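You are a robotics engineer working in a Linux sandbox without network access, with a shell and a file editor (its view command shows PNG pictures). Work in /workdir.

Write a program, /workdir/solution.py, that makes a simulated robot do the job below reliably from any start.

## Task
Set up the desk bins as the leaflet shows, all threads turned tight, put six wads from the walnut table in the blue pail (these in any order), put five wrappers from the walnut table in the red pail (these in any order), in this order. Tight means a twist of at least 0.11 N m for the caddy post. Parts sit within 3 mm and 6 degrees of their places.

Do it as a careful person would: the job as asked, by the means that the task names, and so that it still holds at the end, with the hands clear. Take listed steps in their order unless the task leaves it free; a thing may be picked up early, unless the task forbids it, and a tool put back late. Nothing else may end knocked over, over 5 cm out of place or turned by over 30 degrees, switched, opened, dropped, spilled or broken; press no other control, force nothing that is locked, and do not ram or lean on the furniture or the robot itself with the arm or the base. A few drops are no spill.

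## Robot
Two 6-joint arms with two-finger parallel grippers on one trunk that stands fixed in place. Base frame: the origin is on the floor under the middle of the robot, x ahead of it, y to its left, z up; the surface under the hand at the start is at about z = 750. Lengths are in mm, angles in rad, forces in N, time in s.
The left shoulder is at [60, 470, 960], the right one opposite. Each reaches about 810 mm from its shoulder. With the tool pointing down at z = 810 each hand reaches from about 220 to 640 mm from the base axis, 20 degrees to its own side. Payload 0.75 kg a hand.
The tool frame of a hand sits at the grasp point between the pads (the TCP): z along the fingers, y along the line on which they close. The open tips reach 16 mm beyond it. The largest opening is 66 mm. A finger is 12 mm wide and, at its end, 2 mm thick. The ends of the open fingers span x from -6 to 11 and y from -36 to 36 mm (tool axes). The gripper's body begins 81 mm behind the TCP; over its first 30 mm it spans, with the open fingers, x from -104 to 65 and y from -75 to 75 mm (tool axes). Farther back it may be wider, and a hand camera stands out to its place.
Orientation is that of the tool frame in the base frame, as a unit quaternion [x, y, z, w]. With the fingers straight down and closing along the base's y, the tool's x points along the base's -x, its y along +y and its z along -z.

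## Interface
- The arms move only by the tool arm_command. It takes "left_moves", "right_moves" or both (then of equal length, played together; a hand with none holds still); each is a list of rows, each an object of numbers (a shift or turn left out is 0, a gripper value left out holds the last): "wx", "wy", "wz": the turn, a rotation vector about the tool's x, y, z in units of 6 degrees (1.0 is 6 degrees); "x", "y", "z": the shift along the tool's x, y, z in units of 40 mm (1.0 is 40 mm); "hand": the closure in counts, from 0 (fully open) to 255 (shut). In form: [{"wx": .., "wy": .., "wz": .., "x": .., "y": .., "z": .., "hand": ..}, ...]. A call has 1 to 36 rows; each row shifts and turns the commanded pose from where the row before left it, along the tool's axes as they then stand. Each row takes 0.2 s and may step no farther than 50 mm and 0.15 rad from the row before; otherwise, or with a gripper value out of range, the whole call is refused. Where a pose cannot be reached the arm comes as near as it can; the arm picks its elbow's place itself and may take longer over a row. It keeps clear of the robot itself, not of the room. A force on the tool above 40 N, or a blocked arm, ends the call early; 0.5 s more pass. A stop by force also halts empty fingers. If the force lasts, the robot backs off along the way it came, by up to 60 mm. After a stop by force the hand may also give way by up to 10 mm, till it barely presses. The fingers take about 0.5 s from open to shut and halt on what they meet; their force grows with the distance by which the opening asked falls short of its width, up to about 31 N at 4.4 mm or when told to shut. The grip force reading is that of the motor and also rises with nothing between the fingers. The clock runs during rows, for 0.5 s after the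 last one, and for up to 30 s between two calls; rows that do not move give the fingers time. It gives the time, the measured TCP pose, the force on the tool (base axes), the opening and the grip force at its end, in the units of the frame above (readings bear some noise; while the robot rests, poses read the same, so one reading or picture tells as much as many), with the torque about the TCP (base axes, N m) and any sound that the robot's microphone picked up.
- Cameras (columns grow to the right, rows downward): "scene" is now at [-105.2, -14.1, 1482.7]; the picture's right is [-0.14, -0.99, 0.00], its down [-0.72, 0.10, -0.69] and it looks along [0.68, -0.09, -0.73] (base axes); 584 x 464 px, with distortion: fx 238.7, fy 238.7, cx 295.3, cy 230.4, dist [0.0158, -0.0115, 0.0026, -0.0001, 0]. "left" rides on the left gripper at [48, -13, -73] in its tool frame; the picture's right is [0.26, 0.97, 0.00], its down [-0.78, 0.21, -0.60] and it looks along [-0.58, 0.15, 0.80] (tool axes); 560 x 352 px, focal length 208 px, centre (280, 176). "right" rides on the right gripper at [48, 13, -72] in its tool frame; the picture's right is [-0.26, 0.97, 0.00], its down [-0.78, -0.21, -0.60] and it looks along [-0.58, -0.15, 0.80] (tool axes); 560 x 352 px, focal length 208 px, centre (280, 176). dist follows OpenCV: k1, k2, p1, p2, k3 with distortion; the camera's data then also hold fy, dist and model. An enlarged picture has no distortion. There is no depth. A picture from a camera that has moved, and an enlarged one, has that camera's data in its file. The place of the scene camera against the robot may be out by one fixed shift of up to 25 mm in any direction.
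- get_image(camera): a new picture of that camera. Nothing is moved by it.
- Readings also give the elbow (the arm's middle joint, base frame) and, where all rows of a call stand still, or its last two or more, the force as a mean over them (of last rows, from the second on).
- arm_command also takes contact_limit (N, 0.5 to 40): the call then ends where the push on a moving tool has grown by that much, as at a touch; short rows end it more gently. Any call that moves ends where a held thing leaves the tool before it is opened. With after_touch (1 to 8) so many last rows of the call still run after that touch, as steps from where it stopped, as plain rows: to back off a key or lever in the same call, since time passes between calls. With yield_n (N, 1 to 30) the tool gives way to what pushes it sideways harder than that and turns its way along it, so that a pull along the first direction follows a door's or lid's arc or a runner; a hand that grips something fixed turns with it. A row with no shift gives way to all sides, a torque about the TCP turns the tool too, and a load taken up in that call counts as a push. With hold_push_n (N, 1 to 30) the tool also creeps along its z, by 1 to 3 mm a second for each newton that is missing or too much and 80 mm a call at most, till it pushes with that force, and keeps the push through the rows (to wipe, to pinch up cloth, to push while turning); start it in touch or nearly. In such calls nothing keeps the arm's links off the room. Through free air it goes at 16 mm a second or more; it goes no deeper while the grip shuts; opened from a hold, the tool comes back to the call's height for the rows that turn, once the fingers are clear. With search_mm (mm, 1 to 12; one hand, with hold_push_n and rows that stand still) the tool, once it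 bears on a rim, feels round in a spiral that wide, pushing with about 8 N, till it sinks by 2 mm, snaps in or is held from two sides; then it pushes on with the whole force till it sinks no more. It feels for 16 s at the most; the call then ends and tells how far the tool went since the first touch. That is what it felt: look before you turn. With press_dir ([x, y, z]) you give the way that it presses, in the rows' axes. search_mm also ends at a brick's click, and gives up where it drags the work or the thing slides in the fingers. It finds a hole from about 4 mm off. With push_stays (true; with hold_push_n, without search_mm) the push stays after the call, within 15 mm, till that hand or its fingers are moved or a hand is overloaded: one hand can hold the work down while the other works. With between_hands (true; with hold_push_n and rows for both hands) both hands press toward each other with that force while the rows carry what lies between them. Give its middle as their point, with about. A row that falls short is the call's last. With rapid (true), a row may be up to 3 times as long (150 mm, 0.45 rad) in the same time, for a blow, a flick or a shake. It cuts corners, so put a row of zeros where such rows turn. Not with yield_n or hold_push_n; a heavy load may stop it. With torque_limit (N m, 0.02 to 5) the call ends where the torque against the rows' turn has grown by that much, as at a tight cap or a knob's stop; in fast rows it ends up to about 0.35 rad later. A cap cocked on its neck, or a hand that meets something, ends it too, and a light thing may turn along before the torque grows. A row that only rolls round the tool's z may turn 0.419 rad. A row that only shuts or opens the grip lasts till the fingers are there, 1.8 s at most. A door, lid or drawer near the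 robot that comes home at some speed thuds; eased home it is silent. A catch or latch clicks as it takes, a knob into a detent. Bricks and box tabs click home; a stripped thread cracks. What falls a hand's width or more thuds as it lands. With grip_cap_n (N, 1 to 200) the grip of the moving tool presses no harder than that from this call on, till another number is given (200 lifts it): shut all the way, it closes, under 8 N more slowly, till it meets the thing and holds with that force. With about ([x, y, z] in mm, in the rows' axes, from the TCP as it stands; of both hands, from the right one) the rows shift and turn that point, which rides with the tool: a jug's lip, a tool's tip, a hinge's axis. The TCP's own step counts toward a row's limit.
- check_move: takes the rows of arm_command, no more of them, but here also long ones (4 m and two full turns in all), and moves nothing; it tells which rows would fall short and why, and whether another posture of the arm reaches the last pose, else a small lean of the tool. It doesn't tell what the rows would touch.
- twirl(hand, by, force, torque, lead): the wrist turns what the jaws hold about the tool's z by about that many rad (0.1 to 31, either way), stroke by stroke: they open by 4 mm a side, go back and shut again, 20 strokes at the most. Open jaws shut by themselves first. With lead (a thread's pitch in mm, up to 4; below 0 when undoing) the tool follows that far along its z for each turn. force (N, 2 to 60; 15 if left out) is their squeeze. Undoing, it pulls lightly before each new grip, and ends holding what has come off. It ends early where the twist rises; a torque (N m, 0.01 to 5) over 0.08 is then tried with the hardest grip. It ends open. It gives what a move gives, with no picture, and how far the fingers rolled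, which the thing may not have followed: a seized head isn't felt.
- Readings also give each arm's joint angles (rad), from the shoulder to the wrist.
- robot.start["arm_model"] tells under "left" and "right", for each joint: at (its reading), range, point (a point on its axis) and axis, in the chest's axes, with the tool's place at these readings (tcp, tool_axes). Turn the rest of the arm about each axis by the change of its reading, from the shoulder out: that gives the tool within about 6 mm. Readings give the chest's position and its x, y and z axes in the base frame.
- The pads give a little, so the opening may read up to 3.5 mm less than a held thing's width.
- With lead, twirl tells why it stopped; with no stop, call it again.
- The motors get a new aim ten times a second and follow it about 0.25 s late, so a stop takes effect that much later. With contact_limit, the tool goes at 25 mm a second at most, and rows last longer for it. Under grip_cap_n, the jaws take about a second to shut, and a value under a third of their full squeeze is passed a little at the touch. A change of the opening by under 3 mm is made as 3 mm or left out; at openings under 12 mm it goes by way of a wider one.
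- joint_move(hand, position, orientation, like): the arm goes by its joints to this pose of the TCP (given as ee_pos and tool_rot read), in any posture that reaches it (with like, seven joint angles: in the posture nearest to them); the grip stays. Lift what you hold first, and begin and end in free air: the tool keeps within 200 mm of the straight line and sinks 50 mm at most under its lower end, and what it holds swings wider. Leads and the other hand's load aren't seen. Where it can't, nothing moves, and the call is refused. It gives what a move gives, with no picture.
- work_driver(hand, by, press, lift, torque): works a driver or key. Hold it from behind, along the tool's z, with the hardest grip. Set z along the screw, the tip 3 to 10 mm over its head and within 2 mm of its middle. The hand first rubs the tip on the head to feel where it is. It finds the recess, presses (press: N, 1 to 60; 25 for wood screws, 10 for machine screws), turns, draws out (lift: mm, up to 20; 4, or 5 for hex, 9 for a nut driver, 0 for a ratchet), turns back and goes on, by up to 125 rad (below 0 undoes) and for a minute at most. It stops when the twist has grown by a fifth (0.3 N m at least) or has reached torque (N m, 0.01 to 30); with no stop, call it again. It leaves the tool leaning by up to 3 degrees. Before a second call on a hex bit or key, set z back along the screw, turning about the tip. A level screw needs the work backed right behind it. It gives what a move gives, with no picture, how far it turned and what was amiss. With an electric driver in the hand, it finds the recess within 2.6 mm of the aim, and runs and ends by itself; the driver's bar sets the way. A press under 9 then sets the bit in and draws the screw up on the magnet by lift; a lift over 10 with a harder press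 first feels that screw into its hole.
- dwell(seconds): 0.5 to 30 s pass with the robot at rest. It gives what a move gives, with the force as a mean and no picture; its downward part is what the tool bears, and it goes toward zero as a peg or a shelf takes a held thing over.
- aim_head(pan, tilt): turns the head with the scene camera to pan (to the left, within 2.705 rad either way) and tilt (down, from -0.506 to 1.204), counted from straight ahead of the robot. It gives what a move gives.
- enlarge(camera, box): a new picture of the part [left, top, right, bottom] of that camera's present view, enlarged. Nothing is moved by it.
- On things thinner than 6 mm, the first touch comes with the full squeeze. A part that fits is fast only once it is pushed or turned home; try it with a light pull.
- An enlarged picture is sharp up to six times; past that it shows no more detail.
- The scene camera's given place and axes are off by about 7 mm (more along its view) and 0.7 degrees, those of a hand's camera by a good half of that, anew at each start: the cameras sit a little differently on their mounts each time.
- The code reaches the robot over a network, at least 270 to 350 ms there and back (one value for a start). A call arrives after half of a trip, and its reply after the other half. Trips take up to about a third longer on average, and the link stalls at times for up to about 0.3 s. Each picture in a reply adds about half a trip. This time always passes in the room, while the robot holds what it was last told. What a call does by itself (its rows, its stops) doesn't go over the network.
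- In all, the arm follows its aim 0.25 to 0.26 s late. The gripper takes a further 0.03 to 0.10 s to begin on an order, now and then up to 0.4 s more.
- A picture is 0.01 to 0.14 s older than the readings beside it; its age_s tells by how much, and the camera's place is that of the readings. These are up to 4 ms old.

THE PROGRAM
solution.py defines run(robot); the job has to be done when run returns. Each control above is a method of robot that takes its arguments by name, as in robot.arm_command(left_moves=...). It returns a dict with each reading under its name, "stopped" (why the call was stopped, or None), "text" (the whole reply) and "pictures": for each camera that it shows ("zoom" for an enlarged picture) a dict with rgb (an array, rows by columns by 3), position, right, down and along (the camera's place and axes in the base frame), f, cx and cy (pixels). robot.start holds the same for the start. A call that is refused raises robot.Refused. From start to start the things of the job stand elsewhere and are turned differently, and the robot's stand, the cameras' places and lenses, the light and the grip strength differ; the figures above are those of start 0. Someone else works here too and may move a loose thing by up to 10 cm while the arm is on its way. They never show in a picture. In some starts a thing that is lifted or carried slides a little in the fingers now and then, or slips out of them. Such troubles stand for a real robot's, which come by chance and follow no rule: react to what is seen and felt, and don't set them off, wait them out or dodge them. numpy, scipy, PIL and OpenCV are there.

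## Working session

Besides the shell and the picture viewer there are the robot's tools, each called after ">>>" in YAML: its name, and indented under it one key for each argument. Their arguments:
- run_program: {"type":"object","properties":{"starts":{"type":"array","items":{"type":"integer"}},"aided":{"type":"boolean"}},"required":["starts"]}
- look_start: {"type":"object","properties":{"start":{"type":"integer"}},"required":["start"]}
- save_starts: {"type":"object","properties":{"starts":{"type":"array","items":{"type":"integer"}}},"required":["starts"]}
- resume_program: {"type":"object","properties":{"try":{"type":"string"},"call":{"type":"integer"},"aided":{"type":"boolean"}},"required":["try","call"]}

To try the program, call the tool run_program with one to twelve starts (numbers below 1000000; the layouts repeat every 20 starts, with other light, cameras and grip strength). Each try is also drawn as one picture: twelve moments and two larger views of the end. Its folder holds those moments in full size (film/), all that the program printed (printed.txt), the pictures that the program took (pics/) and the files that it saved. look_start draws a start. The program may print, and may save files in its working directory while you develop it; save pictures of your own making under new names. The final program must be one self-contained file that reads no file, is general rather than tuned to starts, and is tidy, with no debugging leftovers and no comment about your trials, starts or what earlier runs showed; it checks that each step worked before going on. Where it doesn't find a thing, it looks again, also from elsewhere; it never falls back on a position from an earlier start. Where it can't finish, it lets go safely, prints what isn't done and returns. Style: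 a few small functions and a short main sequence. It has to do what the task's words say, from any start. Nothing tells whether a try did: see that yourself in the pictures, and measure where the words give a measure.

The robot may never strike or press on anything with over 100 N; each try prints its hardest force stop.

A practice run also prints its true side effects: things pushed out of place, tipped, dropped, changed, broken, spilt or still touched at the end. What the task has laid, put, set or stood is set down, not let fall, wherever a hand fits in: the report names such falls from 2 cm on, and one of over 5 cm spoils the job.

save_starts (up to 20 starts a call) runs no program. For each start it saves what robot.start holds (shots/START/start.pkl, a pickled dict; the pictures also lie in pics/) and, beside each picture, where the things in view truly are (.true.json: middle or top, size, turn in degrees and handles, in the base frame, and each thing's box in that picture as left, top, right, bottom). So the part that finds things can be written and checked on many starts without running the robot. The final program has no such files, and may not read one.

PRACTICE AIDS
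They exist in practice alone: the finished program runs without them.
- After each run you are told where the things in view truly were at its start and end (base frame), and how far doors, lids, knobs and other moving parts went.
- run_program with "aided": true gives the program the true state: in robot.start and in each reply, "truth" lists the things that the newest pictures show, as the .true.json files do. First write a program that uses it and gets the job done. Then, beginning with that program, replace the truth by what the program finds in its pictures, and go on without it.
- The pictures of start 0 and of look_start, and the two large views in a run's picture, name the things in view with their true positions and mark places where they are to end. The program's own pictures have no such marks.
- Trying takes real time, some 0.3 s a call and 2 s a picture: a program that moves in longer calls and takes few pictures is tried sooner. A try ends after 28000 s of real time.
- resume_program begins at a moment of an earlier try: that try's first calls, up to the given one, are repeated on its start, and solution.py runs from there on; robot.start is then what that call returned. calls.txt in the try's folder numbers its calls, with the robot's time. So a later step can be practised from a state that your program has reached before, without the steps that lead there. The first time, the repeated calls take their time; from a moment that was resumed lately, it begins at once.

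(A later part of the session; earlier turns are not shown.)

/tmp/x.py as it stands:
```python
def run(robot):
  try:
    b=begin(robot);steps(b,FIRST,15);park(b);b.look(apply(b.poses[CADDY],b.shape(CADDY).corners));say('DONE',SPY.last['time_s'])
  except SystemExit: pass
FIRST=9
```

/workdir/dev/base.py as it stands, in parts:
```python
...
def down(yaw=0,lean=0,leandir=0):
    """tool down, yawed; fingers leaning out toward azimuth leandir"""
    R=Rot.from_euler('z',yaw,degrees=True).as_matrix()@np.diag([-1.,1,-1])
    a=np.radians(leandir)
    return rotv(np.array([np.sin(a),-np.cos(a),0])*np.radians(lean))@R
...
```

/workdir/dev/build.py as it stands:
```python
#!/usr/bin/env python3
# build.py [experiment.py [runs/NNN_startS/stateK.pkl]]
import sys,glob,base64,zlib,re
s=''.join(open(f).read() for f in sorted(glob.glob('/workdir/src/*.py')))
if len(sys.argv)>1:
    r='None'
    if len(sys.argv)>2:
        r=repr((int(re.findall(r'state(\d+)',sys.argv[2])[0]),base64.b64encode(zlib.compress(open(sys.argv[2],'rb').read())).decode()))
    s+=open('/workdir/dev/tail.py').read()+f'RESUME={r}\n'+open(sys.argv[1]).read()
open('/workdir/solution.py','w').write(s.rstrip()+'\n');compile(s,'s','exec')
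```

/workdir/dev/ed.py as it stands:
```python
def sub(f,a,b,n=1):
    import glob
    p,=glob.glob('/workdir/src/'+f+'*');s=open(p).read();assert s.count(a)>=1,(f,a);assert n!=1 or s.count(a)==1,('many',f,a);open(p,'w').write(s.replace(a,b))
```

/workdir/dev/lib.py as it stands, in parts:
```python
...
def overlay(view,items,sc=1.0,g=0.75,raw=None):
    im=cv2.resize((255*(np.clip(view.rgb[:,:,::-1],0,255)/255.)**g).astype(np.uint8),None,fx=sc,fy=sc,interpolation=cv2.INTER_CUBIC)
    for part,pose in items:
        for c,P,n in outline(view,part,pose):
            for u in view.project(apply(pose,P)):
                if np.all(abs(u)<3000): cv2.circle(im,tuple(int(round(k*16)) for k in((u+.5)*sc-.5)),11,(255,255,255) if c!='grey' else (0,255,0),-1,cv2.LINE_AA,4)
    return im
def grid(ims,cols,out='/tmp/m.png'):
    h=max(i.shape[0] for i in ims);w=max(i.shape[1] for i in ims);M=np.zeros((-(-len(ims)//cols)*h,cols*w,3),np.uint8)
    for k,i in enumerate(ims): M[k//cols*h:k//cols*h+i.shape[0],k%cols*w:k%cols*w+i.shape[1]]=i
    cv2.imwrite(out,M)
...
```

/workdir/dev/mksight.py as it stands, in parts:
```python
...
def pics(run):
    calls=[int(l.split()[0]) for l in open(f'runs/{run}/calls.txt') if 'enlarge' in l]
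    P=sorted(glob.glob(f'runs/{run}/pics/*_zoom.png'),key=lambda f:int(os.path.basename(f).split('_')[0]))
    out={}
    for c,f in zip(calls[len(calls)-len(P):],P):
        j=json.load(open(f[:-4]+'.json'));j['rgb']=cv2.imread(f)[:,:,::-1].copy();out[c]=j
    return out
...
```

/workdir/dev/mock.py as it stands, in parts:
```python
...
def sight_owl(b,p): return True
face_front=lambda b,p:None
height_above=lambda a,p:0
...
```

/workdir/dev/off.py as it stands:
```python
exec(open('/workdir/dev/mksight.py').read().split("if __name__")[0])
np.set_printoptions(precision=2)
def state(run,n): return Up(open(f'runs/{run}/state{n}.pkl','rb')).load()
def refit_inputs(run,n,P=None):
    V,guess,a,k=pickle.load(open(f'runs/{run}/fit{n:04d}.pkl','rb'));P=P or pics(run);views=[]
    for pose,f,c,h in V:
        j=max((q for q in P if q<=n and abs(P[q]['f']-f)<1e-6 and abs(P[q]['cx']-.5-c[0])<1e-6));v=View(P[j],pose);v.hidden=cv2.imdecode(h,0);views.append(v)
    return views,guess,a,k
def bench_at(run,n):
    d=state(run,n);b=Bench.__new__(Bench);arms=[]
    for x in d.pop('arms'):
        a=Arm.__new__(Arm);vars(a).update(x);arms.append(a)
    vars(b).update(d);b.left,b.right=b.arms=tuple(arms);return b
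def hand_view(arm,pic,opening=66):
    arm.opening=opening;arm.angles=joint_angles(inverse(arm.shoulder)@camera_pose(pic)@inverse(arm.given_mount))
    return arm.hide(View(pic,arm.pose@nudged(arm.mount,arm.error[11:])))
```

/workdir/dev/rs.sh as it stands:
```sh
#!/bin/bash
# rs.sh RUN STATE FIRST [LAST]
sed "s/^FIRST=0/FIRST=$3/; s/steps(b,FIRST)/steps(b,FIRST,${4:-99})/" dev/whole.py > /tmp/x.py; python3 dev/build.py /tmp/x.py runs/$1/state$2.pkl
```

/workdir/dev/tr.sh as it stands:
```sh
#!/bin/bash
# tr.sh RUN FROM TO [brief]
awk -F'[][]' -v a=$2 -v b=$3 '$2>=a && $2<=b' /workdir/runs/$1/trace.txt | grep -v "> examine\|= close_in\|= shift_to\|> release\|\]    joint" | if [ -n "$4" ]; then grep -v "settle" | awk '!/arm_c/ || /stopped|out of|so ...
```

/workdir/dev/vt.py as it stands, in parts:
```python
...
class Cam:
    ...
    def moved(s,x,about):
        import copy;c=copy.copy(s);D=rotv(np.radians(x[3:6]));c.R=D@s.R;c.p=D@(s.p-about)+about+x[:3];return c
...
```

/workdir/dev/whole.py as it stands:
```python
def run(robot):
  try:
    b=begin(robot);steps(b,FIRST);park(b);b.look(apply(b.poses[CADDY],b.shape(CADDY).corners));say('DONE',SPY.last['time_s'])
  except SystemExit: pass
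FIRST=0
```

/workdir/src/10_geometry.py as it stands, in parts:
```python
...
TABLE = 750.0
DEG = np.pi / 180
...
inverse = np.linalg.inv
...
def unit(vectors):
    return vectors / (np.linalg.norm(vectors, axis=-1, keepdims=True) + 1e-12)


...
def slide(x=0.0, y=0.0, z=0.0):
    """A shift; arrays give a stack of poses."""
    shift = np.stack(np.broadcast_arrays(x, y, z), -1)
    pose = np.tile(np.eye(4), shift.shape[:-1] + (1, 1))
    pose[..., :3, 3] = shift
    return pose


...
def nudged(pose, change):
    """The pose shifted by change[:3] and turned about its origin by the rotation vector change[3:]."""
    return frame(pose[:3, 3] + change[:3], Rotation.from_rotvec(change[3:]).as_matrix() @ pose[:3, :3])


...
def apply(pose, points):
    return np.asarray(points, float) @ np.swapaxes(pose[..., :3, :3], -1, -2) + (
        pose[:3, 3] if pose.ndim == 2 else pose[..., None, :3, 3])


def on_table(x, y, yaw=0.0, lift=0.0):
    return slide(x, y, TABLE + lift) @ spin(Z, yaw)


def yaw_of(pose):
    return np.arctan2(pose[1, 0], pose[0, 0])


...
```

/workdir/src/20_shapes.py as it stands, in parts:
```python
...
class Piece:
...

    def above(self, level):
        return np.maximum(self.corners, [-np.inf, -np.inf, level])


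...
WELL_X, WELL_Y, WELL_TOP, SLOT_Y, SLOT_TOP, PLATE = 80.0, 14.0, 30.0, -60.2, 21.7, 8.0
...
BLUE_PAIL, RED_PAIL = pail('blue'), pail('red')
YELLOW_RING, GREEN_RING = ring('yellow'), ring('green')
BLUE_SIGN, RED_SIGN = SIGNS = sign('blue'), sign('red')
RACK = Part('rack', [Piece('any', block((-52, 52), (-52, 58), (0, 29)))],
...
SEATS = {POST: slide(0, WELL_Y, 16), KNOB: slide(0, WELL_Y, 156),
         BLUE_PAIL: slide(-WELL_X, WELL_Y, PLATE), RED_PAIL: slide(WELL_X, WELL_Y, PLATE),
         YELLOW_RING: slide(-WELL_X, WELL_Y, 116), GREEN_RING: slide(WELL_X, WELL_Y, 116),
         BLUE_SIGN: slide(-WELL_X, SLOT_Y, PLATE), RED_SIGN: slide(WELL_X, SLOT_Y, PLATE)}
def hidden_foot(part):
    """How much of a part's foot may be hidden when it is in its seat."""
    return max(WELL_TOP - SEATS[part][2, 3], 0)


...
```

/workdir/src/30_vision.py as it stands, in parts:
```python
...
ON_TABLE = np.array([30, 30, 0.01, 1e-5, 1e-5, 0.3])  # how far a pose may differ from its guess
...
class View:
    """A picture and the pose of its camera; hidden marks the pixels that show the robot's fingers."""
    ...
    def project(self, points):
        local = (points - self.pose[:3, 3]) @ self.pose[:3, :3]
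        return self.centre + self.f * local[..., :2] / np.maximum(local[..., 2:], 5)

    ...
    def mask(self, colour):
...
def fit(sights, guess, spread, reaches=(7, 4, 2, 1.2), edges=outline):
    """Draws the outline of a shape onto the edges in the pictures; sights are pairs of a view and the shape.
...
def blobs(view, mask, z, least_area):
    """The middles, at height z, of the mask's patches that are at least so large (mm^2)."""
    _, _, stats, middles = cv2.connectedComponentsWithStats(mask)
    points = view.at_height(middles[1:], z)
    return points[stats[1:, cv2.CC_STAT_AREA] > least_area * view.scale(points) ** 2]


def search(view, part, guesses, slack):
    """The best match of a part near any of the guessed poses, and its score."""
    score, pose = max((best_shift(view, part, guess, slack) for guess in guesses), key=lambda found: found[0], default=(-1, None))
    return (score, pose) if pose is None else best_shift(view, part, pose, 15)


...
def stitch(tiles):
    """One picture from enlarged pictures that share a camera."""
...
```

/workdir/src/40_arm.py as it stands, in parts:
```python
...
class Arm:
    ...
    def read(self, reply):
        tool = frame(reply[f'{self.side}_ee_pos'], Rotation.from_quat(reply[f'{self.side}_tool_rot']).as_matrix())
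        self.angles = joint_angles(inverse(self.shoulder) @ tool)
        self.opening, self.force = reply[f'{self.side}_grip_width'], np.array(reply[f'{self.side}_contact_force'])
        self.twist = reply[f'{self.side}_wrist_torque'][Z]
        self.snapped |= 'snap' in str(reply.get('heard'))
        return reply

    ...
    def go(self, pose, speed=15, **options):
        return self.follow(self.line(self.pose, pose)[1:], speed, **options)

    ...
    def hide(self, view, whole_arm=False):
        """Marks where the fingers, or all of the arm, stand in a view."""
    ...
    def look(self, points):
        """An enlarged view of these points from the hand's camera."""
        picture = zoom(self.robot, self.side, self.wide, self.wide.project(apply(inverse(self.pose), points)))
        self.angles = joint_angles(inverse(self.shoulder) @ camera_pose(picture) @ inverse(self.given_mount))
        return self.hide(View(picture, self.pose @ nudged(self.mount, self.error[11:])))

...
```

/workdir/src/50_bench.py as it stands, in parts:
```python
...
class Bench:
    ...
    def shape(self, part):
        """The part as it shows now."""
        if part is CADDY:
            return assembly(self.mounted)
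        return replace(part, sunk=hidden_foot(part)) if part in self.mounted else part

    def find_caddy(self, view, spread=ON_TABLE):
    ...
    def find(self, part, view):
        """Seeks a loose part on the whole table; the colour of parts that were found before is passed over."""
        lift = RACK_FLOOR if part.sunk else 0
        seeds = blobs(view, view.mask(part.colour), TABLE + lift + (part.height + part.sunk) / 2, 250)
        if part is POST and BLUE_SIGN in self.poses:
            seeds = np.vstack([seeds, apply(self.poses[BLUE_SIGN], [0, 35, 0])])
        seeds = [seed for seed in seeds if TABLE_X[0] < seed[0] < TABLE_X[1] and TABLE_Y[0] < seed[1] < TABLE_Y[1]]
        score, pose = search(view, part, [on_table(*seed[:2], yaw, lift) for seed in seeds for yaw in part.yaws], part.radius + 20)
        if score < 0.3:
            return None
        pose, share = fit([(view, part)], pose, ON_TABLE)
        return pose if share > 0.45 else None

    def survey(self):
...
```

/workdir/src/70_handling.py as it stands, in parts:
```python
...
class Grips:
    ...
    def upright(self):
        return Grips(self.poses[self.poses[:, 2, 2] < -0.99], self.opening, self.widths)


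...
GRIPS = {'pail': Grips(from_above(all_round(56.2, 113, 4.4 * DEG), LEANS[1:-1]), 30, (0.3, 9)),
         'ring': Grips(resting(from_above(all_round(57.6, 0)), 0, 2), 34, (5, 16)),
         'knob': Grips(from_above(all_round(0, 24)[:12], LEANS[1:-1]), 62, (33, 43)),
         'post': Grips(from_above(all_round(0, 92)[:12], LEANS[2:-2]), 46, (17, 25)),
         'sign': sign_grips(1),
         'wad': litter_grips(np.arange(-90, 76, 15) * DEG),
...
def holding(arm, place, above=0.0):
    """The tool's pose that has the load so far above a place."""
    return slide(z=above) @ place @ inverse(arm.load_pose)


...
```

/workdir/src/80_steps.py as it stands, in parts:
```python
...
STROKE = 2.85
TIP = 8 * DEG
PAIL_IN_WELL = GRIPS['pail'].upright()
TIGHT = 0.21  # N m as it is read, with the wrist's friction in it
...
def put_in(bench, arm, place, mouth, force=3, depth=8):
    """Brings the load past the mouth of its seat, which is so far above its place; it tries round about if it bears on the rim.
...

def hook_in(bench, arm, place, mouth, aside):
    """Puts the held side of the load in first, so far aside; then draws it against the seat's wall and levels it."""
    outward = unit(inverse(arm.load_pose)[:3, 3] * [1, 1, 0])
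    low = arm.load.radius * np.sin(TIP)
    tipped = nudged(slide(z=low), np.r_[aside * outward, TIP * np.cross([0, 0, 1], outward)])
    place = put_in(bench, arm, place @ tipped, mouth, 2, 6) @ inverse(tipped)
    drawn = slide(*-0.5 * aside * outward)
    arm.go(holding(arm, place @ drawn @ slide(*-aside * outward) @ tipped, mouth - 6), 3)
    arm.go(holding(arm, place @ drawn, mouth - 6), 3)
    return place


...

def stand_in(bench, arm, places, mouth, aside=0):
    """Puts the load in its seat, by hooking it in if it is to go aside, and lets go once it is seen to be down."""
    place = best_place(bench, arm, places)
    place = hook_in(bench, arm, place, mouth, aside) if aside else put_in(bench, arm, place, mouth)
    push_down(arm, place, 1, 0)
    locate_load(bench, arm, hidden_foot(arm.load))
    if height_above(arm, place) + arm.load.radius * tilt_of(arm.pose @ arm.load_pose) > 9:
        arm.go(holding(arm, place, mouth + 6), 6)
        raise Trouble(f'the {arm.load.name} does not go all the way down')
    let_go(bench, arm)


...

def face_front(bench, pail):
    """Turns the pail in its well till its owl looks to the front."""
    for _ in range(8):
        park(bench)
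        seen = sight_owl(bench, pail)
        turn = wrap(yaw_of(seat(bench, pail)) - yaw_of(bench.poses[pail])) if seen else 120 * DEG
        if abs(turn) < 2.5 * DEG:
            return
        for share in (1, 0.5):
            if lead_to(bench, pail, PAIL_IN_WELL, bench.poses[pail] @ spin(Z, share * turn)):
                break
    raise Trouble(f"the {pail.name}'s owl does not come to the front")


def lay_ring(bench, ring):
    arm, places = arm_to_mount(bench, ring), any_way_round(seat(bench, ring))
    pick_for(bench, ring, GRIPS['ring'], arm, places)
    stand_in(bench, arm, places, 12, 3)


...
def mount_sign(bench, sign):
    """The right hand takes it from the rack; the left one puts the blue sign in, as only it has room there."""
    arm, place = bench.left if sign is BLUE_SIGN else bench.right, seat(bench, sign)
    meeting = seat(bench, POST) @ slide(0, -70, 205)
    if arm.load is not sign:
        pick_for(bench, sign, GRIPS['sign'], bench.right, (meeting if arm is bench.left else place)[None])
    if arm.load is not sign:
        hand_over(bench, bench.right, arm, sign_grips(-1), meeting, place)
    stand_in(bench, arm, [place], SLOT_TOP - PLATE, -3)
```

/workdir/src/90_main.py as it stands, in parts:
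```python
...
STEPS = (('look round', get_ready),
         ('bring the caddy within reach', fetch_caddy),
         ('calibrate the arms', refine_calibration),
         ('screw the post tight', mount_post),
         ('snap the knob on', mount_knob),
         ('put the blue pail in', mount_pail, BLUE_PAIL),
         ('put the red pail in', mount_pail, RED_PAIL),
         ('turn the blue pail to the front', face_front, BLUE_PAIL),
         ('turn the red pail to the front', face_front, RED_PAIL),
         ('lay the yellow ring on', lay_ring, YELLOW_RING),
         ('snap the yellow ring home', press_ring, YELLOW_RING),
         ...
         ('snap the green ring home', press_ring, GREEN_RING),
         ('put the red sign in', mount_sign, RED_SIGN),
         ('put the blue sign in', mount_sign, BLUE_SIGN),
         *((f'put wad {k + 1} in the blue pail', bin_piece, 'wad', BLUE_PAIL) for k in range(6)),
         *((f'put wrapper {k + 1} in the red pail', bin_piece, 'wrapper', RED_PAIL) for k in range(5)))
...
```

View /tmp/m.png

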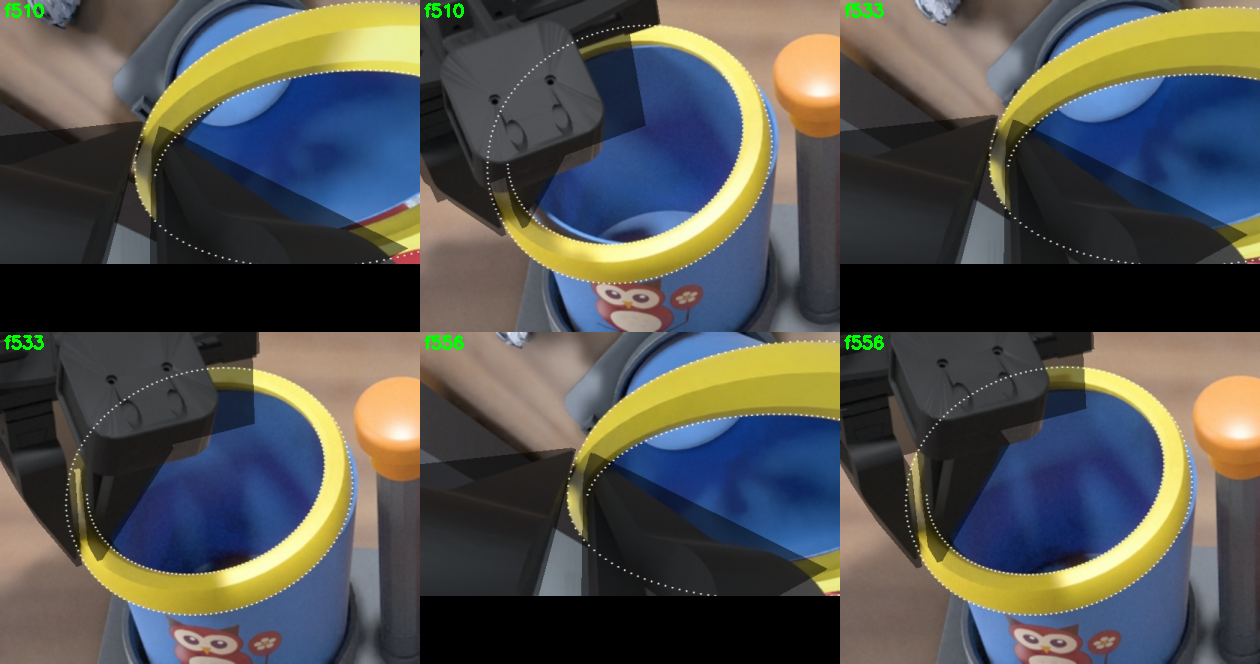

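```bash
cd /workdir && dev/tr.sh 050_start34 716 748 | cut -c1-150 | grep -v "push_down"; cat >> dev/off.py <<'E'
def overview_at(run,n,b,P=None):
    P=P or pics(run);return View(stitch([P[n],P[n+1],P[n+2]]),b.wide['pose'])
E
cat > /tmp/t.py <<'E'
exec(open('/workdir/dev/off.py').read())
run='050_start34';b=bench_at(run,751);v=overview_at(run,748,b)
print({p.name:q[:2,3] for p,q in b.poses.items()})
part=BLUE_SIGN;seeds=blobs(v,v.mask('blue'),TABLE+8+32,250);print(seeds)
for s in seeds:
    sc,p=search(v,part,[on_table(*s[:2],yaw,8) for yaw in part.yaws],55);q,sh=fit([(v,part)],p,ON_TABLE);print(sc,p[:2,3],yaw_of(p)/DEG,q[:2,3],sh)
for a in b.arms: a.hide(v,True)
im=overlay(v,[(part,q)]);im[v.hidden>0]//=2;im[v.mask('blue')>0]=(255,255,0);cv2.imwrite('/tmp/m.png',cv2.resize(im,None,fx=.8,fy=.8))
E
python3 /tmp/t.py
```

```text
[716] fit red sign <[ 417.3 -375.4 758. ] y-84.3 t0.0> d [-0.5 0.2 -0. 0. 0. -0.2] share 1.00
[716] fit red sign <[ 417.2 -375.4 758. ] y-84.3 t0.0> d [-0.1 0. 0. -0. 0. -0. ] share 0.51
[716] = examine right red sign -> True 0.0s
[717] arm_c r n=1 p=[ 417.7 -450.1 838.8] F=[-0.7 -0.4 0.9] w=13.0 t=1285.8
[718] arm_c r n=3 p=[ 410.1 -420.1 817.8] F=[ 1.7 -0.6 2.1] w=13.0 t=1287.3
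[718] settle [ 1.4 -0.9 -1.2 -0.1 -0.2 0.3] -> [ 1.4 -0.9 -1.2 -0.1 -0.2 0.3] 0
[719] arm_c r n=4 {'contact_limit': 10} p=[ 406.6 -397.5 802.5] F=[ 0.8 -0.5 1.8] w=13.0 t=1289.3
[720] arm_c r n=1 {'grip_cap_n': 200} p=[ 406.4 -397.5 802.3] F=[ 0.7 -0.5 3. ] w=2.8 t=1290.5
[721] arm_c r n=4 p=[ 405.8 -397.5 815.4] F=[ 3.3 -0.4 -2.6] w=2.8 t=1292.2
[722] arm_c r n=3 p=[ 406.2 -397.4 836.7] F=[ 4.1 -0.5 -2.5] w=2.8 t=1293.6
[722] > hook_in right <[280.5 -72.5 758. ] y-94.4 t0.0> 13.70 -3
[722] > put_in right <[280.7 -69.5 762.9] y-94.4 t8.0> 13.70 2 6
[723] arm_c r n=22 p=[ 251.2 -112.3 829.6] F=[-1.4 -0.6 2.3] w=2.8 t=1299.0
[725] fit red sign <[268.5 -79.8 792.7] y-93.9 t8.3> d [ 0.6 1.7 1.3 0.4 -0.4 0.1] share 0.82
[727] fit caddy <[346. 2.3 750. ] y-94.7 t0.0> d [-0.6 -0.2 -0. 0. -0. -0.3] share 0.61
[728] arm_c r n=2 p=[ 262.3 -102.2 818.8] F=[-1.4 -2.5 1.9] w=2.8 t=1302.5
[728] settle [ 0.1 -0.6 -0.4 0.2 -0. 0.2] -> [ 0.1 -0.6 -0.4 0.2 -0. 0.2] 0
[729] arm_c r n=1 p=[ 262.9 -102.3 816.4] F=[ 0.3 -2. 2. ] w=2.8 t=1303.5
[730] arm_c r n=3 p=[ 262.5 -102.2 807.2] F=[-1.4 -1.8 2.7] w=2.8 t=1305.0
[731] arm_c r n=1 p=[ 262.2 -102.2 806.5] F=[-1.4 -2.6 1.2] w=2.8 t=1306.1
[731] = put_in right <[280.7 -69.5 762.9] y-94.4 t8.0> 13.70 2 6 -> <[279.7 -69.4 762.9] y-94.7 t8.0> 0.3s
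[732] arm_c r n=4 p=[ 262.8 -105.4 807.8] F=[ 2.2 3.4 -4.6] w=2.8 t=1307.8
[733] arm_c r n=4 p=[ 261.8 -100.4 808.2] F=[-0.7 -0.7 -3.9] w=2.8 t=1309.4
[733] = hook_in right <[280.5 -72.5 758. ] y-94.4 t0.0> 13.70 -3 -> <[279.5 -72.4 758. ] y-94.7 t0.0> 0.3s
[734] arm_c r n=4 p=[ 262.1 -100.4 800.3] F=[-2.8 -3.9 3.6] w=2.8 t=1311.3
[735] arm_c r n=2 p=[262.4 -99.6 800.4] F=[-1.3 -2.6 0.6] w=2.8 t=1312.6
[737] fit red sign <[279.6 -72.3 759.6] y-94.8 t0.5> d [-0.5 0.1 -0.2 0. -0.1 0.1] share 1.00
[738] arm_c r n=1 p=[262.3 -98.9 800.7] F=[-0.2 0.5 -0.3] w=2.8 t=1314.8
[739] arm_c r n=1 p=[262.8 -99. 800.7] F=[ 0.7 0.5 -0.2] w=12.8 t=1316.0
[740] arm_c r n=4 p=[ 260.3 -136.1 827. ] F=[ 1.5 1.9 -3.1] w=12.8 t=1317.7
[741] arm_c r n=18 p=[ 281. -519.7 1076.1] F=[ 0.8 0.5 -2.5] w=12.8 t=1322.2
[746] fit caddy <[346.6 2.6 750. ] y-94.4 t0.0> d [0.6 0.2 0. 0. 0. 0.3] share 0.75
[747] fit red sign <[279.9 -72.6 758. ] y-94.7 t0.0> d [-0.6 -0. 0. -0. 0. -0.3] share 1.00
[747] checkpoint put the red sign in 747
[747] STEP put the blue sign in
[747] > pick_for blue sign . right a(1, 4, 4)
[747] ! pick_for the blue sign is not to be seen
[747] ## trouble mount_sign blue sign : the blue sign is not to be seen
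[747] checkpoint trouble 747
[747] > recover
{'rack': array([ 452.63, -372.1 ]), 'caddy': array([346.65,   2.56]), 'yellow ring': array([366.78,  81.25]), 'blue pail': array([366.78,  81.25]), 'green ring': array([354.44, -78.28]), 'red sign': array([280.46, -72.56]), 'post': array([360.61,   1.48]), 'red pail': array([354.44, -78.28]), 'knob': array([360.61,   1.48]), 'wad': array([ 604.66, -405.59]), 'wrapper': array([448.7 , 279.85])}
[[ 875.81  -11.38  790.  ]
 [ 830.19 -109.66  790.  ]
 [ 827.51  -12.34  790.  ]
 [ 435.25   94.84  790.  ]
 [ 454.51 -370.8   790.  ]
 [ 336.95   79.44  790.  ]]
0.4354430139064789 [862.88 -15.9 ] -170.0 [858.63 -13.78] 0.1
0.4569704532623291 [ 837.64 -108.63] -29.999999999999996 [ 840.05 -103.71] 0.1
0.42594191431999207 [862.7  -15.68] -170.0 [855.03 -13.4 ] 0.1
0.7626492381095886 [470.01 127.13] -50.0 [474.59 129.8 ] 0.23333333333333334
0.37943392992019653 [ 452.99 -372.74] -80.0 [ 452.09 -372.31] 0.5333333333333333
0.6725387573242188 [338.27 112.98] -140.0 [334.33 110.83] 0.3333333333333333
```

View /tmp/m.png

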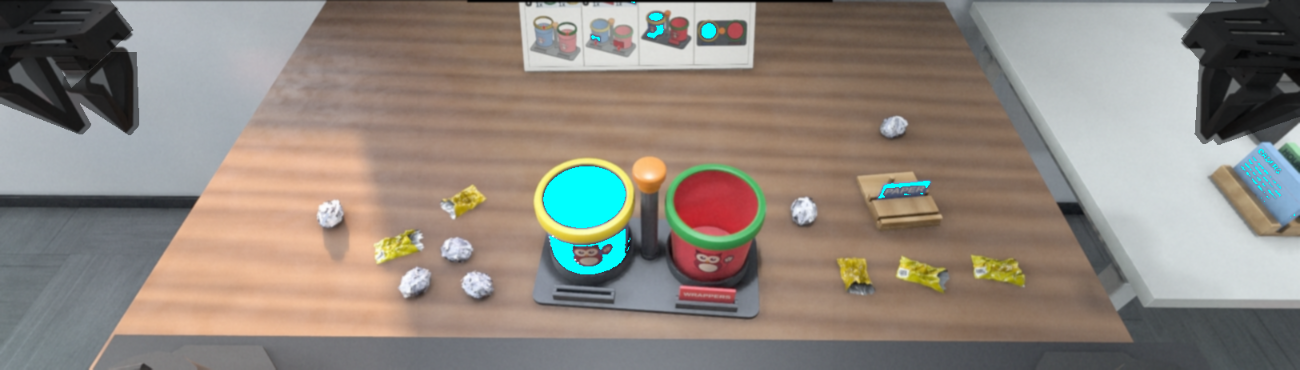

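```bash
cd /workdir && cat >> /tmp/t.py <<'E'
u=v.project(np.array([452,-372,790.])).astype(int);c=(slice(u[1]-30,u[1]+30),slice(u[0]-50,u[0]+50))
a=cv2.resize(v.rgb[c][...,::-1].astype(np.uint8),None,fx=5,fy=5,interpolation=cv2.INTER_NEAREST)
m=cv2.resize(np.repeat(v.mask('blue')[c][...,None]*255,3,2),None,fx=5,fy=5,interpolation=cv2.INTER_NEAREST)
print(v.hsv[u[1]-12:u[1]+14:2,u[0]-24]);print(v.hsv[u[1]-12:u[1]+14:2,u[0]+5]);grid([a,m],2)
E
python3 /tmp/t.py | tail -26 | paste - - - -
```

```text
[[ 34.24   0.43 175.12]	 [ 34.07   0.45 167.27]	 [ 33.72   0.45 162.15]	 [ 32.19   0.41 155.12]
 [313.28   0.05 135.24]	 [219.31   0.5  173.87]	 [219.17   0.62 137.12]	 [221.42   0.55 106.79]
 [221.9    0.43  97.5 ]	 [225.84   0.26  98.48]	 [228.33   0.15 110.55]	 [223.94   0.28  93.65]
 [223.13   0.45  78.46]]	[[ 34.2    0.43 174.96]	 [ 33.83   0.44 167.36]	 [ 32.67   0.4  161.62]
 [253.3    0.06 139.14]	 [217.98   0.54 170.59]	 [219.03   0.6  119.94]	 [222.92   0.4   96.17]
 [229.33   0.13 109.99]	 [235.96   0.08  99.26]	 [228.31   0.13 104.35]	 [224.73   0.32  86.49]
 [223.49   0.45  72.85]	 [233.83   0.25  60.84]]		
```

View /tmp/m.png

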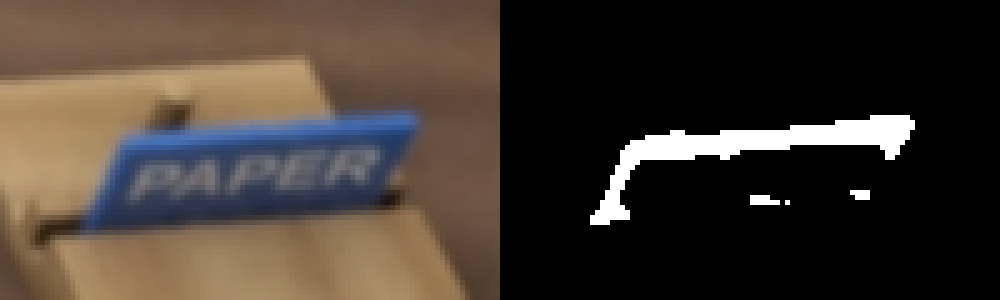

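```bash
cd /workdir && python3 - <<'E'
exec(open('/workdir/dev/ed.py').read())
sub('50','''        score, pose = search(view, part, [on_table(*seed[:2], yaw, lift) for seed in seeds for yaw in part.yaws], part.radius + 20)
        if score < 0.3:
            return None
        pose, share = fit([(view, part)], pose, ON_TABLE)
        return pose if share > 0.45 else None
''','''        found = [search(view, part, [on_table(*seed[:2], yaw, lift) for yaw in part.yaws], part.radius + 20) for seed in seeds]
        for _, guess in sorted((match for match in found if match[0] > 0.25), key=lambda match: -match[0]):
            pose, share = fit([(view, part)], guess, ON_TABLE)
            if 0.3 < share < 0.55:
                pose, share = fit([(self.look(apply(pose, part.corners), 8), part)], pose, ON_TABLE)
            if share > 0.45:
                return pose
        return None
''')
sub('50','''        return replace(part, sunk=hidden_foot(part)) if part in self.mounted else part
''','''        if RING_OF.get(part) in self.mounted:
            part_to_ring = inverse(SEATS[part]) @ SEATS[RING_OF[part]]
            pieces = part.pieces + [piece.moved(part_to_ring) for piece in RING_OF[part].pieces]
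            return replace(part, pieces=pieces, sunk=hidden_foot(part))
        return replace(part, sunk=hidden_foot(part)) if part in self.mounted else part
''')
sub('20','''    def above(self, level):''','''    def moved(self, pose):
        return replace(self, corners=apply(pose, self.corners), window=None if self.window is None else apply(pose, self.window))

    def above(self, level):''')
sub('20','''BLUE_SIGN, RED_SIGN = SIGNS''','''RING_OF = {BLUE_PAIL: YELLOW_RING, RED_PAIL: GREEN_RING}
BLUE_SIGN, RED_SIGN = SIGNS''')
sub('80','''PAIL_IN_WELL = GRIPS['pail'].upright()''','''PAIL_IN_WELL = replace(GRIPS['pail'].upright(), widths=(0.3, 16))''')
sub('80','''def face_front(bench, pail):''','''def face_front(bench, pail, slack=3.5 * DEG):''')
sub('80','''abs(turn) < 2.5 * DEG:
            return
''','''abs(turn) < slack:
            return
        slack = 2.5 * DEG
''')
sub('90','''         ('turn the blue pail to the front', face_front, BLUE_PAIL),
         ('turn the red pail to the front', face_front, RED_PAIL),
''','''         ('turn the owls to the front', owls_to_front, 2.5 * DEG),
''')
sub('90','''         ('put the red sign in', mount_sign, RED_SIGN),
         ('put the blue sign in', mount_sign, BLUE_SIGN),
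''','''         ('check the owls', owls_to_front, 3.5 * DEG),
         ('put the red sign in', mount_sign, RED_SIGN),
         ('put the blue sign in', mount_sign, BLUE_SIGN),
         ('check the owls again', owls_to_front, 4 * DEG),
''')
sub('80','''slack=3.5 * DEG):''','''slack):''')
sub('80','''def lay_ring(''','''def owls_to_front(bench, slack):
    for pail in (BLUE_PAIL, RED_PAIL):
        face_front(bench, pail, slack)


def lay_ring(''')
sub('80','''def hook_in(bench, arm, place, mouth, aside):
    """Puts the held side of the load in first, so far aside; then draws it against the seat's wall and levels it."""
    outward = unit(inverse(arm.load_pose)[:3, 3] * [1, 1, 0])
    low = arm.load.radius * np.sin(TIP)
    tipped = nudged(slide(z=low), np.r_[aside * outward, TIP * np.cross([0, 0, 1], outward)])
    place = put_in(bench, arm, place @ tipped, mouth, 2, 6) @ inverse(tipped)
    drawn = slide(*-0.5 * aside * outward)
    arm.go(holding(arm, place @ drawn @ slide(*-aside * outward) @ tipped, mouth - 6), 3)
    arm.go(holding(arm, place @ drawn, mouth - 6), 3)
    return place
''','''def hook_in(bench, arm, place, mouth, tip):
    """Puts one side of the load in first, tipped so far toward the hand; then draws it against the seat's wall and levels it."""
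    to_hand = unit(inverse(arm.load_pose)[:3, 3] * [1, 1, 0])
    tipped = nudged(slide(z=arm.load.radius * abs(tip)), np.r_[0, 0, 0, tip * np.cross([0, 0, 1], to_hand)])
    entry, drawn = slide(*-3 * to_hand) @ tipped, slide(*1.5 * to_hand)
    place = put_in(bench, arm, place @ entry, mouth, 2, 6) @ inverse(entry)
    arm.go(holding(arm, place @ drawn @ tipped, mouth - 6), 3)
    arm.go(holding(arm, place @ drawn, mouth - 6), 3)
    return place
''')
sub('80','''def stand_in(bench, arm, places, mouth, aside=0):
    """Puts the load in its seat, by hooking it in if it is to go aside, and lets go once it is seen to be down."""''','''def stand_in(bench, arm, places, mouth, tip=0):
    """Puts the load in its seat, straight or tipped, and lets go once it is seen to be down."""''')
sub('80','mouth, aside) if aside else','mouth, tip) if tip else')
sub('80','places, 12, 3)','places, 12, -8 * DEG)')
sub('80','SLOT_TOP - PLATE, -3)','SLOT_TOP - PLATE, 8 * DEG)')
sub('80','TIP = 8 * DEG\n','')
E
sed -i 's/face_front=lambda b,p:None/face_front=lambda b,p,s:None/' dev/mock.py
python3 -c "
exec(open('/workdir/dev/lib.py').read())
print([(i,s[0]) for i,s in enumerate(STEPS)][:18])"
dev/rs.sh 050_start34 747 14 16
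```

```text
[(0, 'look round'), (1, 'bring the caddy within reach'), (2, 'calibrate the arms'), (3, 'screw the post tight'), (4, 'snap the knob on'), (5, 'put the blue pail in'), (6, 'put the red pail in'), (7, 'turn the owls to the front'), (8, 'lay the yellow ring on'), (9, 'snap the yellow ring home'), (10, 'lay the green ring on'), (11, 'snap the green ring home'), (12, 'check the owls'), (13, 'put the red sign in'), (14, 'put the blue sign in'), (15, 'check the owls again'), (16, 'put wad 1 in the blue pail'), (17, 'put wad 2 in the blue pail')]
```

>>> resume_program:
  try: "050_start34"
  call: 747

```text
start 34: the program crashed; ended at 1446 s after 79 calls; force stops 0; side effects: none; picture: runs/051_start34/film.png
truly, at the start (base frame, mm): bin caddy middle [573.0, 38.0, 765.0], turned -92.0 degrees; blue pail middle [645.0, 327.0, 810.0], turned 91.0 degrees; blue sign middle [438.0, -366.0, 779.0], turned -84.0 degrees; red pail middle [560.0, -215.0, 810.0], turned -4.0 degrees; red sign middle [403.0, -370.0, 779.0], turned -84.0 degrees; caddy post middle [473.0, -362.0, 834.0], turned 96.0 degrees; carrying knob middle [351.0, 572.0, 767.0], turned 28.0 degrees; yellow pail ring middle [600.0, 507.0, 758.0], turned 136.0 degrees; green pail ring middle [776.0, -394.0, 758.0], turned -101.0 degrees; wad middle [300.0, 153.0, 763.0], turned -23.0 degrees; wad middle [591.0, -398.0, 763.0], turned 127.0 degrees; wad middle [424.0, -92.0, 763.0], turned -6.0 degrees; wad middle [416.0, -221.0, 762.0], turned 161.0 degrees; wad middle [418.0, 202.0, 762.0], turned 58.0 degrees; wad middle [403.0, 474.0, 761.0], turned -167.0 degrees; wrapper middle [353.0, 360.0, 760.0], turned -68.0 degrees
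truly, at the end (base frame, mm): bin caddy middle [327.0, 7.0, 765.0], turned -94.0 degrees; blue pail middle [347.0, 88.0, 818.0], turned -93.0 degrees; blue sign middle [272.0, 90.0, 779.0], turned -94.0 degrees; red pail middle [337.0, -76.0, 818.0], turned -93.0 degrees; red sign middle [261.0, -68.0, 779.0], turned -94.0 degrees; caddy post middle [341.0, 6.0, 842.0], turned 1.0 degrees; carrying knob middle [341.0, 6.0, 923.0], turned -6.0 degrees; yellow pail ring middle [347.0, 88.0, 874.0], turned 179.0 degrees; green pail ring middle [337.0, -76.0, 874.0], turned 14.0 degrees; wad middle [290.0, 318.0, 763.0], turned -24.0 degrees; blue pail top [347.0, 88.0, 762.0], turned -93.0 degrees; wad middle [341.0, 274.0, 763.0], turned 82.0 degrees; wad middle [287.0, 235.0, 762.0], turned 59.0 degrees; wad middle [416.0, -221.0, 762.0], turned 161.0 degrees; wad middle [403.0, 474.0, 761.0], turned -167.0 degrees; wrapper middle [310.0, -277.0, 760.0], turned -178.0 degrees
Traceback (most recent call last):
  File "solution.py", line 1940, in run
    b=begin(robot);steps(b,FIRST,16);park(b);b.look(apply(b.poses[CADDY],b.shape(CADDY).corners));say('DONE',SPY.last['time_s'])
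                                                                                                             ~~~~~~~~^^^^^^^^^^
KeyError: 'time_s'
```

```bash
cd /workdir && sed -i "s/say('DONE',SPY.last\['time_s'\])/say('DONE')/" dev/whole.py && python3 dev/build.py dev/whole.py
```

```text
(no output)
```

>>> run_program:
  starts: [36,37,38,39]

```text
start 36: the program ran to its end; ended at 409 s after 202 calls; force stops 0; side effects: none; picture: runs/052_start36/film.png
truly, at the start (base frame, mm): bin caddy middle [578.0, -4.0, 765.0], turned -92.0 degrees; blue pail middle [613.0, 228.0, 810.0], turned -84.0 degrees; blue sign middle [339.0, -352.0, 779.0], turned -93.0 degrees; red pail middle [612.0, -289.0, 810.0], turned -5.0 degrees; red sign middle [304.0, -350.0, 779.0], turned -93.0 degrees; caddy post middle [374.0, -353.0, 834.0], turned 87.0 degrees; carrying knob middle [460.0, 440.0, 767.0], turned 117.0 degrees; yellow pail ring middle [780.0, 423.0, 758.0], turned -106.0 degrees; green pail ring middle [595.0, -478.0, 758.0], turned -75.0 degrees; wad middle [332.0, 330.0, 761.0], turned 63.0 degrees; wad middle [346.0, -442.0, 763.0], turned 155.0 degrees; wad middle [396.0, 112.0, 763.0], turned -31.0 degrees; wad middle [337.0, -55.0, 762.0], turned -136.0 degrees; wad middle [318.0, 238.0, 762.0], turned -4.0 degrees; wad middle [330.0, 24.0, 763.0], turned -64.0 degrees; wrapper middle [360.0, -214.0, 759.0], turned 109.0 degrees
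truly, at the end (base frame, mm): bin caddy middle [578.0, -4.0, 765.0], turned -92.0 degrees; blue pail middle [613.0, 228.0, 810.0], turned -84.0 degrees; blue sign middle [339.0, -352.0, 779.0], turned -93.0 degrees; red pail middle [612.0, -289.0, 810.0], turned -5.0 degrees; red sign middle [304.0, -350.0, 779.0], turned -93.0 degrees; caddy post middle [374.0, -353.0, 834.0], turned 87.0 degrees; carrying knob middle [460.0, 440.0, 767.0], turned 117.0 degrees; yellow pail ring middle [780.0, 423.0, 758.0], turned -106.0 degrees; green pail ring middle [595.0, -478.0, 758.0], turned -75.0 degrees; wad middle [324.0, 403.0, 763.0], turned 48.0 degrees; wad middle [346.0, -442.0, 763.0], turned 155.0 degrees; wad middle [396.0, 112.0, 763.0], turned -31.0 degrees; wad middle [337.0, -46.0, 762.0], turned -105.0 degrees; wad middle [318.0, 238.0, 762.0], turned -4.0 degrees; wad middle [332.0, 330.0, 761.0], turned 63.0 degrees; wrapper middle [502.0, -349.0, 760.0], turned 50.0 degrees
[59] trouble fetch_caddy : the fingers missed the wrapper
[76] trouble fetch_caddy : the wrapper did not come up
[105] trouble fetch_caddy : the fingers missed the wad
[122] trouble fetch_caddy : the wad did not come up
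[139] trouble fetch_caddy : the wad did not come up
[154] trouble fetch_caddy : the fingers missed the wad
[181] trouble fetch_caddy : the fingers missed the wad
[196] trouble fetch_caddy : the fingers missed the wad
[202] FAILED attempt Trouble('the fingers missed the wad')

start 37: the program ran to its end; ended at 592 s after 316 calls; force stops 0; side effects: bins knob is still touched; picture: runs/052_start37/film.png
truly, at the start (base frame, mm): bin caddy middle [499.0, 137.0, 765.0], turned -75.0 degrees; blue pail middle [595.0, 381.0, 810.0], turned -86.0 degrees; blue sign middle [477.0, -308.0, 779.0], turned -101.0 degrees; red pail middle [595.0, -105.0, 810.0], turned -90.0 degrees; red sign middle [442.0, -302.0, 779.0], turned -101.0 degrees; caddy post middle [511.0, -315.0, 834.0], turned 79.0 degrees; carrying knob middle [439.0, 533.0, 767.0], turned 95.0 degrees; yellow pail ring middle [553.0, 656.0, 758.0], turned 162.0 degrees; green pail ring middle [620.0, -258.0, 758.0], turned -91.0 degrees; wad middle [735.0, 432.0, 761.0], turned -47.0 degrees; wad middle [478.0, -402.0, 763.0], turned -172.0 degrees; wad middle [422.0, -160.0, 762.0], turned 4.0 degrees; wad middle [376.0, -280.0, 763.0], turned 178.0 degrees; wad middle [558.0, 518.0, 762.0], turned 61.0 degrees; wad middle [360.0, 429.0, 763.0], turned -124.0 degrees; wrapper middle [442.0, 411.0, 760.0], turned -102.0 degrees
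truly, at the end (base frame, mm): bin caddy middle [337.0, 2.0, 765.0], turned -113.0 degrees; blue pail middle [595.0, 381.0, 810.0], turned -86.0 degrees; blue sign middle [475.0, -308.0, 779.0], turned -101.0 degrees; red pail middle [595.0, -105.0, 810.0], turned -90.0 degrees; red sign middle [441.0, -302.0, 779.0], turned -101.0 degrees; caddy post middle [350.0, -3.0, 842.0], turned 159.0 degrees; carrying knob middle [358.0, 12.0, 971.0], turned -32.0 degrees; yellow pail ring middle [553.0, 656.0, 758.0], turned 162.0 degrees; green pail ring middle [620.0, -258.0, 758.0], turned -91.0 degrees; wad middle [493.0, -180.0, 762.0], turned 3.0 degrees; wad middle [478.0, -402.0, 763.0], turned -172.0 degrees; wad middle [376.0, -280.0, 763.0], turned 178.0 degrees; wad middle [558.0, 518.0, 762.0], turned 61.0 degrees; wad middle [360.0, 429.0, 763.0], turned -124.0 degrees; wrapper middle [325.0, -360.0, 760.0], turned -95.0 degrees; wrapper middle [346.0, 312.0, 759.0], turned 85.0 degrees
[210] trouble mount_knob : the knob does not snap home
[234] trouble mount_knob : the knob does not snap home
[242] trouble mount_knob : the knob is not seen in the hand
[265] trouble mount_knob : the knob does not snap home
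[289] trouble mount_knob : the knob does not snap home
[297] trouble mount_knob : the knob is not seen in the hand
[304] trouble mount_knob : the knob is not seen in the hand
[311] trouble mount_knob : the knob is not seen in the hand
[316] FAILED attempt Trouble('the knob is not seen in the hand')

start 38: the program ran to its end; ended at 936 s after 549 calls; force stops 0; side effects: bins blue ring is still touched; picture: runs/052_start38/film.png
truly, at the start (base frame, mm): bin caddy middle [560.0, -64.0, 765.0], turned -92.0 degrees; blue pail middle [631.0, 233.0, 810.0], turned 83.0 degrees; blue sign middle [445.0, -480.0, 779.0], turned -77.0 degrees; red pail middle [595.0, -305.0, 810.0], turned -90.0 degrees; red sign middle [411.0, -488.0, 779.0], turned -77.0 degrees; caddy post middle [479.0, -472.0, 834.0], turned 103.0 degrees; carrying knob middle [519.0, 252.0, 767.0], turned -67.0 degrees; yellow pail ring middle [620.0, 456.0, 758.0], turned 49.0 degrees; green pail ring middle [597.0, -489.0, 758.0], turned -82.0 degrees; wad middle [426.0, 99.0, 763.0], turned -164.0 degrees; wad middle [433.0, -66.0, 763.0], turned 93.0 degrees; wad middle [362.0, 340.0, 762.0], turned 39.0 degrees; wad middle [283.0, -421.0, 762.0], turned -67.0 degrees; wad middle [298.0, 70.0, 761.0], turned 0.0 degrees; wad middle [481.0, -327.0, 763.0], turned 105.0 degrees; wrapper middle [512.0, 158.0, 760.0], turned 11.0 degrees
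truly, at the end (base frame, mm): bin caddy middle [337.0, -10.0, 765.0], turned -93.0 degrees; blue pail middle [354.0, 70.0, 818.0], turned -93.0 degrees; blue sign middle [444.0, -480.0, 779.0], turned -77.0 degrees; red pail middle [346.0, -92.0, 818.0], turned -95.0 degrees; red sign middle [410.0, -488.0, 779.0], turned -77.0 degrees; caddy post middle [351.0, -11.0, 842.0], turned 175.0 degrees; carrying knob middle [351.0, -11.0, 923.0], turned -106.0 degrees; yellow pail ring middle [355.0, 69.0, 890.0], turned -19.0 degrees; green pail ring middle [597.0, -489.0, 758.0], turned -82.0 degrees; wad middle [304.0, 289.0, 761.0], turned 0.0 degrees; blue pail top [354.0, 70.0, 762.0], turned -93.0 degrees; wad middle [323.0, 392.0, 763.0], turned 106.0 degrees; wad middle [384.0, 262.0, 763.0], turned -118.0 degrees; wad middle [283.0, -421.0, 762.0], turned -67.0 degrees; wad middle [362.0, 340.0, 762.0], turned 39.0 degrees; wad middle [481.0, -327.0, 763.0], turned 105.0 degrees
[89] trouble fetch_caddy : the wrapper has slipped out of the fingers
[180] trouble fetch_caddy : the wrapper has slipped out of the fingers
[339] trouble mount_pail blue pail : the fingers met something on their way to the blue pail
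[463] trouble lay_ring yellow ring : the yellow ring does not go all the way down
[469] trouble lay_ring yellow ring : the left arm has no clear way
[475] trouble lay_ring yellow ring : the left arm has no clear way
[481] trouble lay_ring yellow ring : the left arm has no clear way
[487] trouble lay_ring yellow ring : the left arm has no clear way
[493] trouble lay_ring yellow ring : the left arm has no clear way
[518] trouble lay_ring yellow ring : the yellow ring does not go all the way down
[543] trouble lay_ring yellow ring : the yellow ring does not go all the way down
[549] FAILED attempt Trouble('the yellow ring does not go all the way down')

start 39: the program ran to its end; ended at 617 s after 283 calls; force stops 0; side effects: none; picture: runs/052_start39/film.png
truly, at the start (base frame, mm): bin caddy middle [549.0, -165.0, 765.0], turned -93.0 degrees; blue pail middle [634.0, 78.0, 810.0], turned -163.0 degrees; blue sign middle [445.0, -542.0, 779.0], turned -100.0 degrees; red pail middle [667.0, -406.0, 810.0], turned -78.0 degrees; red sign middle [411.0, -536.0, 779.0], turned -100.0 degrees; caddy post middle [480.0, -548.0, 834.0], turned 80.0 degrees; carrying knob middle [311.0, 253.0, 767.0], turned 12.0 degrees; yellow pail ring middle [720.0, 292.0, 758.0], turned -65.0 degrees; green pail ring middle [664.0, -601.0, 758.0], turned -129.0 degrees; wad middle [353.0, -372.0, 762.0], turned 125.0 degrees; wad middle [346.0, -266.0, 763.0], turned -19.0 degrees; wad middle [337.0, -587.0, 763.0], turned -158.0 degrees; wad middle [490.0, 124.0, 762.0], turned -113.0 degrees; wad middle [415.0, -152.0, 763.0], turned -15.0 degrees; wad middle [545.0, 405.0, 761.0], turned -171.0 degrees; wrapper middle [348.0, -488.0, 760.0], turned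 87.0 degrees
truly, at the end (base frame, mm): bin caddy middle [347.0, 11.0, 765.0], turned -90.0 degrees; blue pail middle [634.0, 78.0, 810.0], turned -163.0 degrees; blue sign middle [445.0, -542.0, 779.0], turned -100.0 degrees; red pail middle [667.0, -406.0, 810.0], turned -78.0 degrees; red sign middle [411.0, -536.0, 779.0], turned -100.0 degrees; caddy post middle [480.0, -548.0, 834.0], turned 80.0 degrees; carrying knob middle [311.0, 253.0, 767.0], turned 12.0 degrees; yellow pail ring middle [720.0, 292.0, 758.0], turned -65.0 degrees; green pail ring middle [664.0, -601.0, 758.0], turned -129.0 degrees; wad middle [342.0, 341.0, 763.0], turned -105.0 degrees; wad middle [401.0, 317.0, 762.0], turned -23.0 degrees; wad middle [294.0, -310.0, 763.0], turned 118.0 degrees; wad middle [545.0, 405.0, 761.0], turned -171.0 degrees; wrapper middle [438.0, -371.0, 760.0], turned -50.0 degrees; wrapper middle [533.0, -376.0, 760.0], turned -48.0 degrees; wrapper middle [553.0, -464.0, 759.0], turned -45.0 degrees
[71] trouble fetch_caddy : the fingers missed the wrapper
[88] trouble fetch_caddy : the wrapper did not come up
[117] trouble fetch_caddy : the wrapper did not come up
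[148] trouble fetch_caddy : the wad did not come up
[251] trouble mount_post : there is no way to take the post
[255] trouble mount_post : there is no way to take the post
[259] trouble mount_post : there is no way to take the post
[263] trouble mount_post : there is no way to take the post
[267] trouble mount_post : there is no way to take the post
[271] trouble mount_post : there is no way to take the post
[275] trouble mount_post : there is no way to take the post
[279] trouble mount_post : there is no way to take the post
[283] FAILED attempt Trouble('there is no way to take the post')
```

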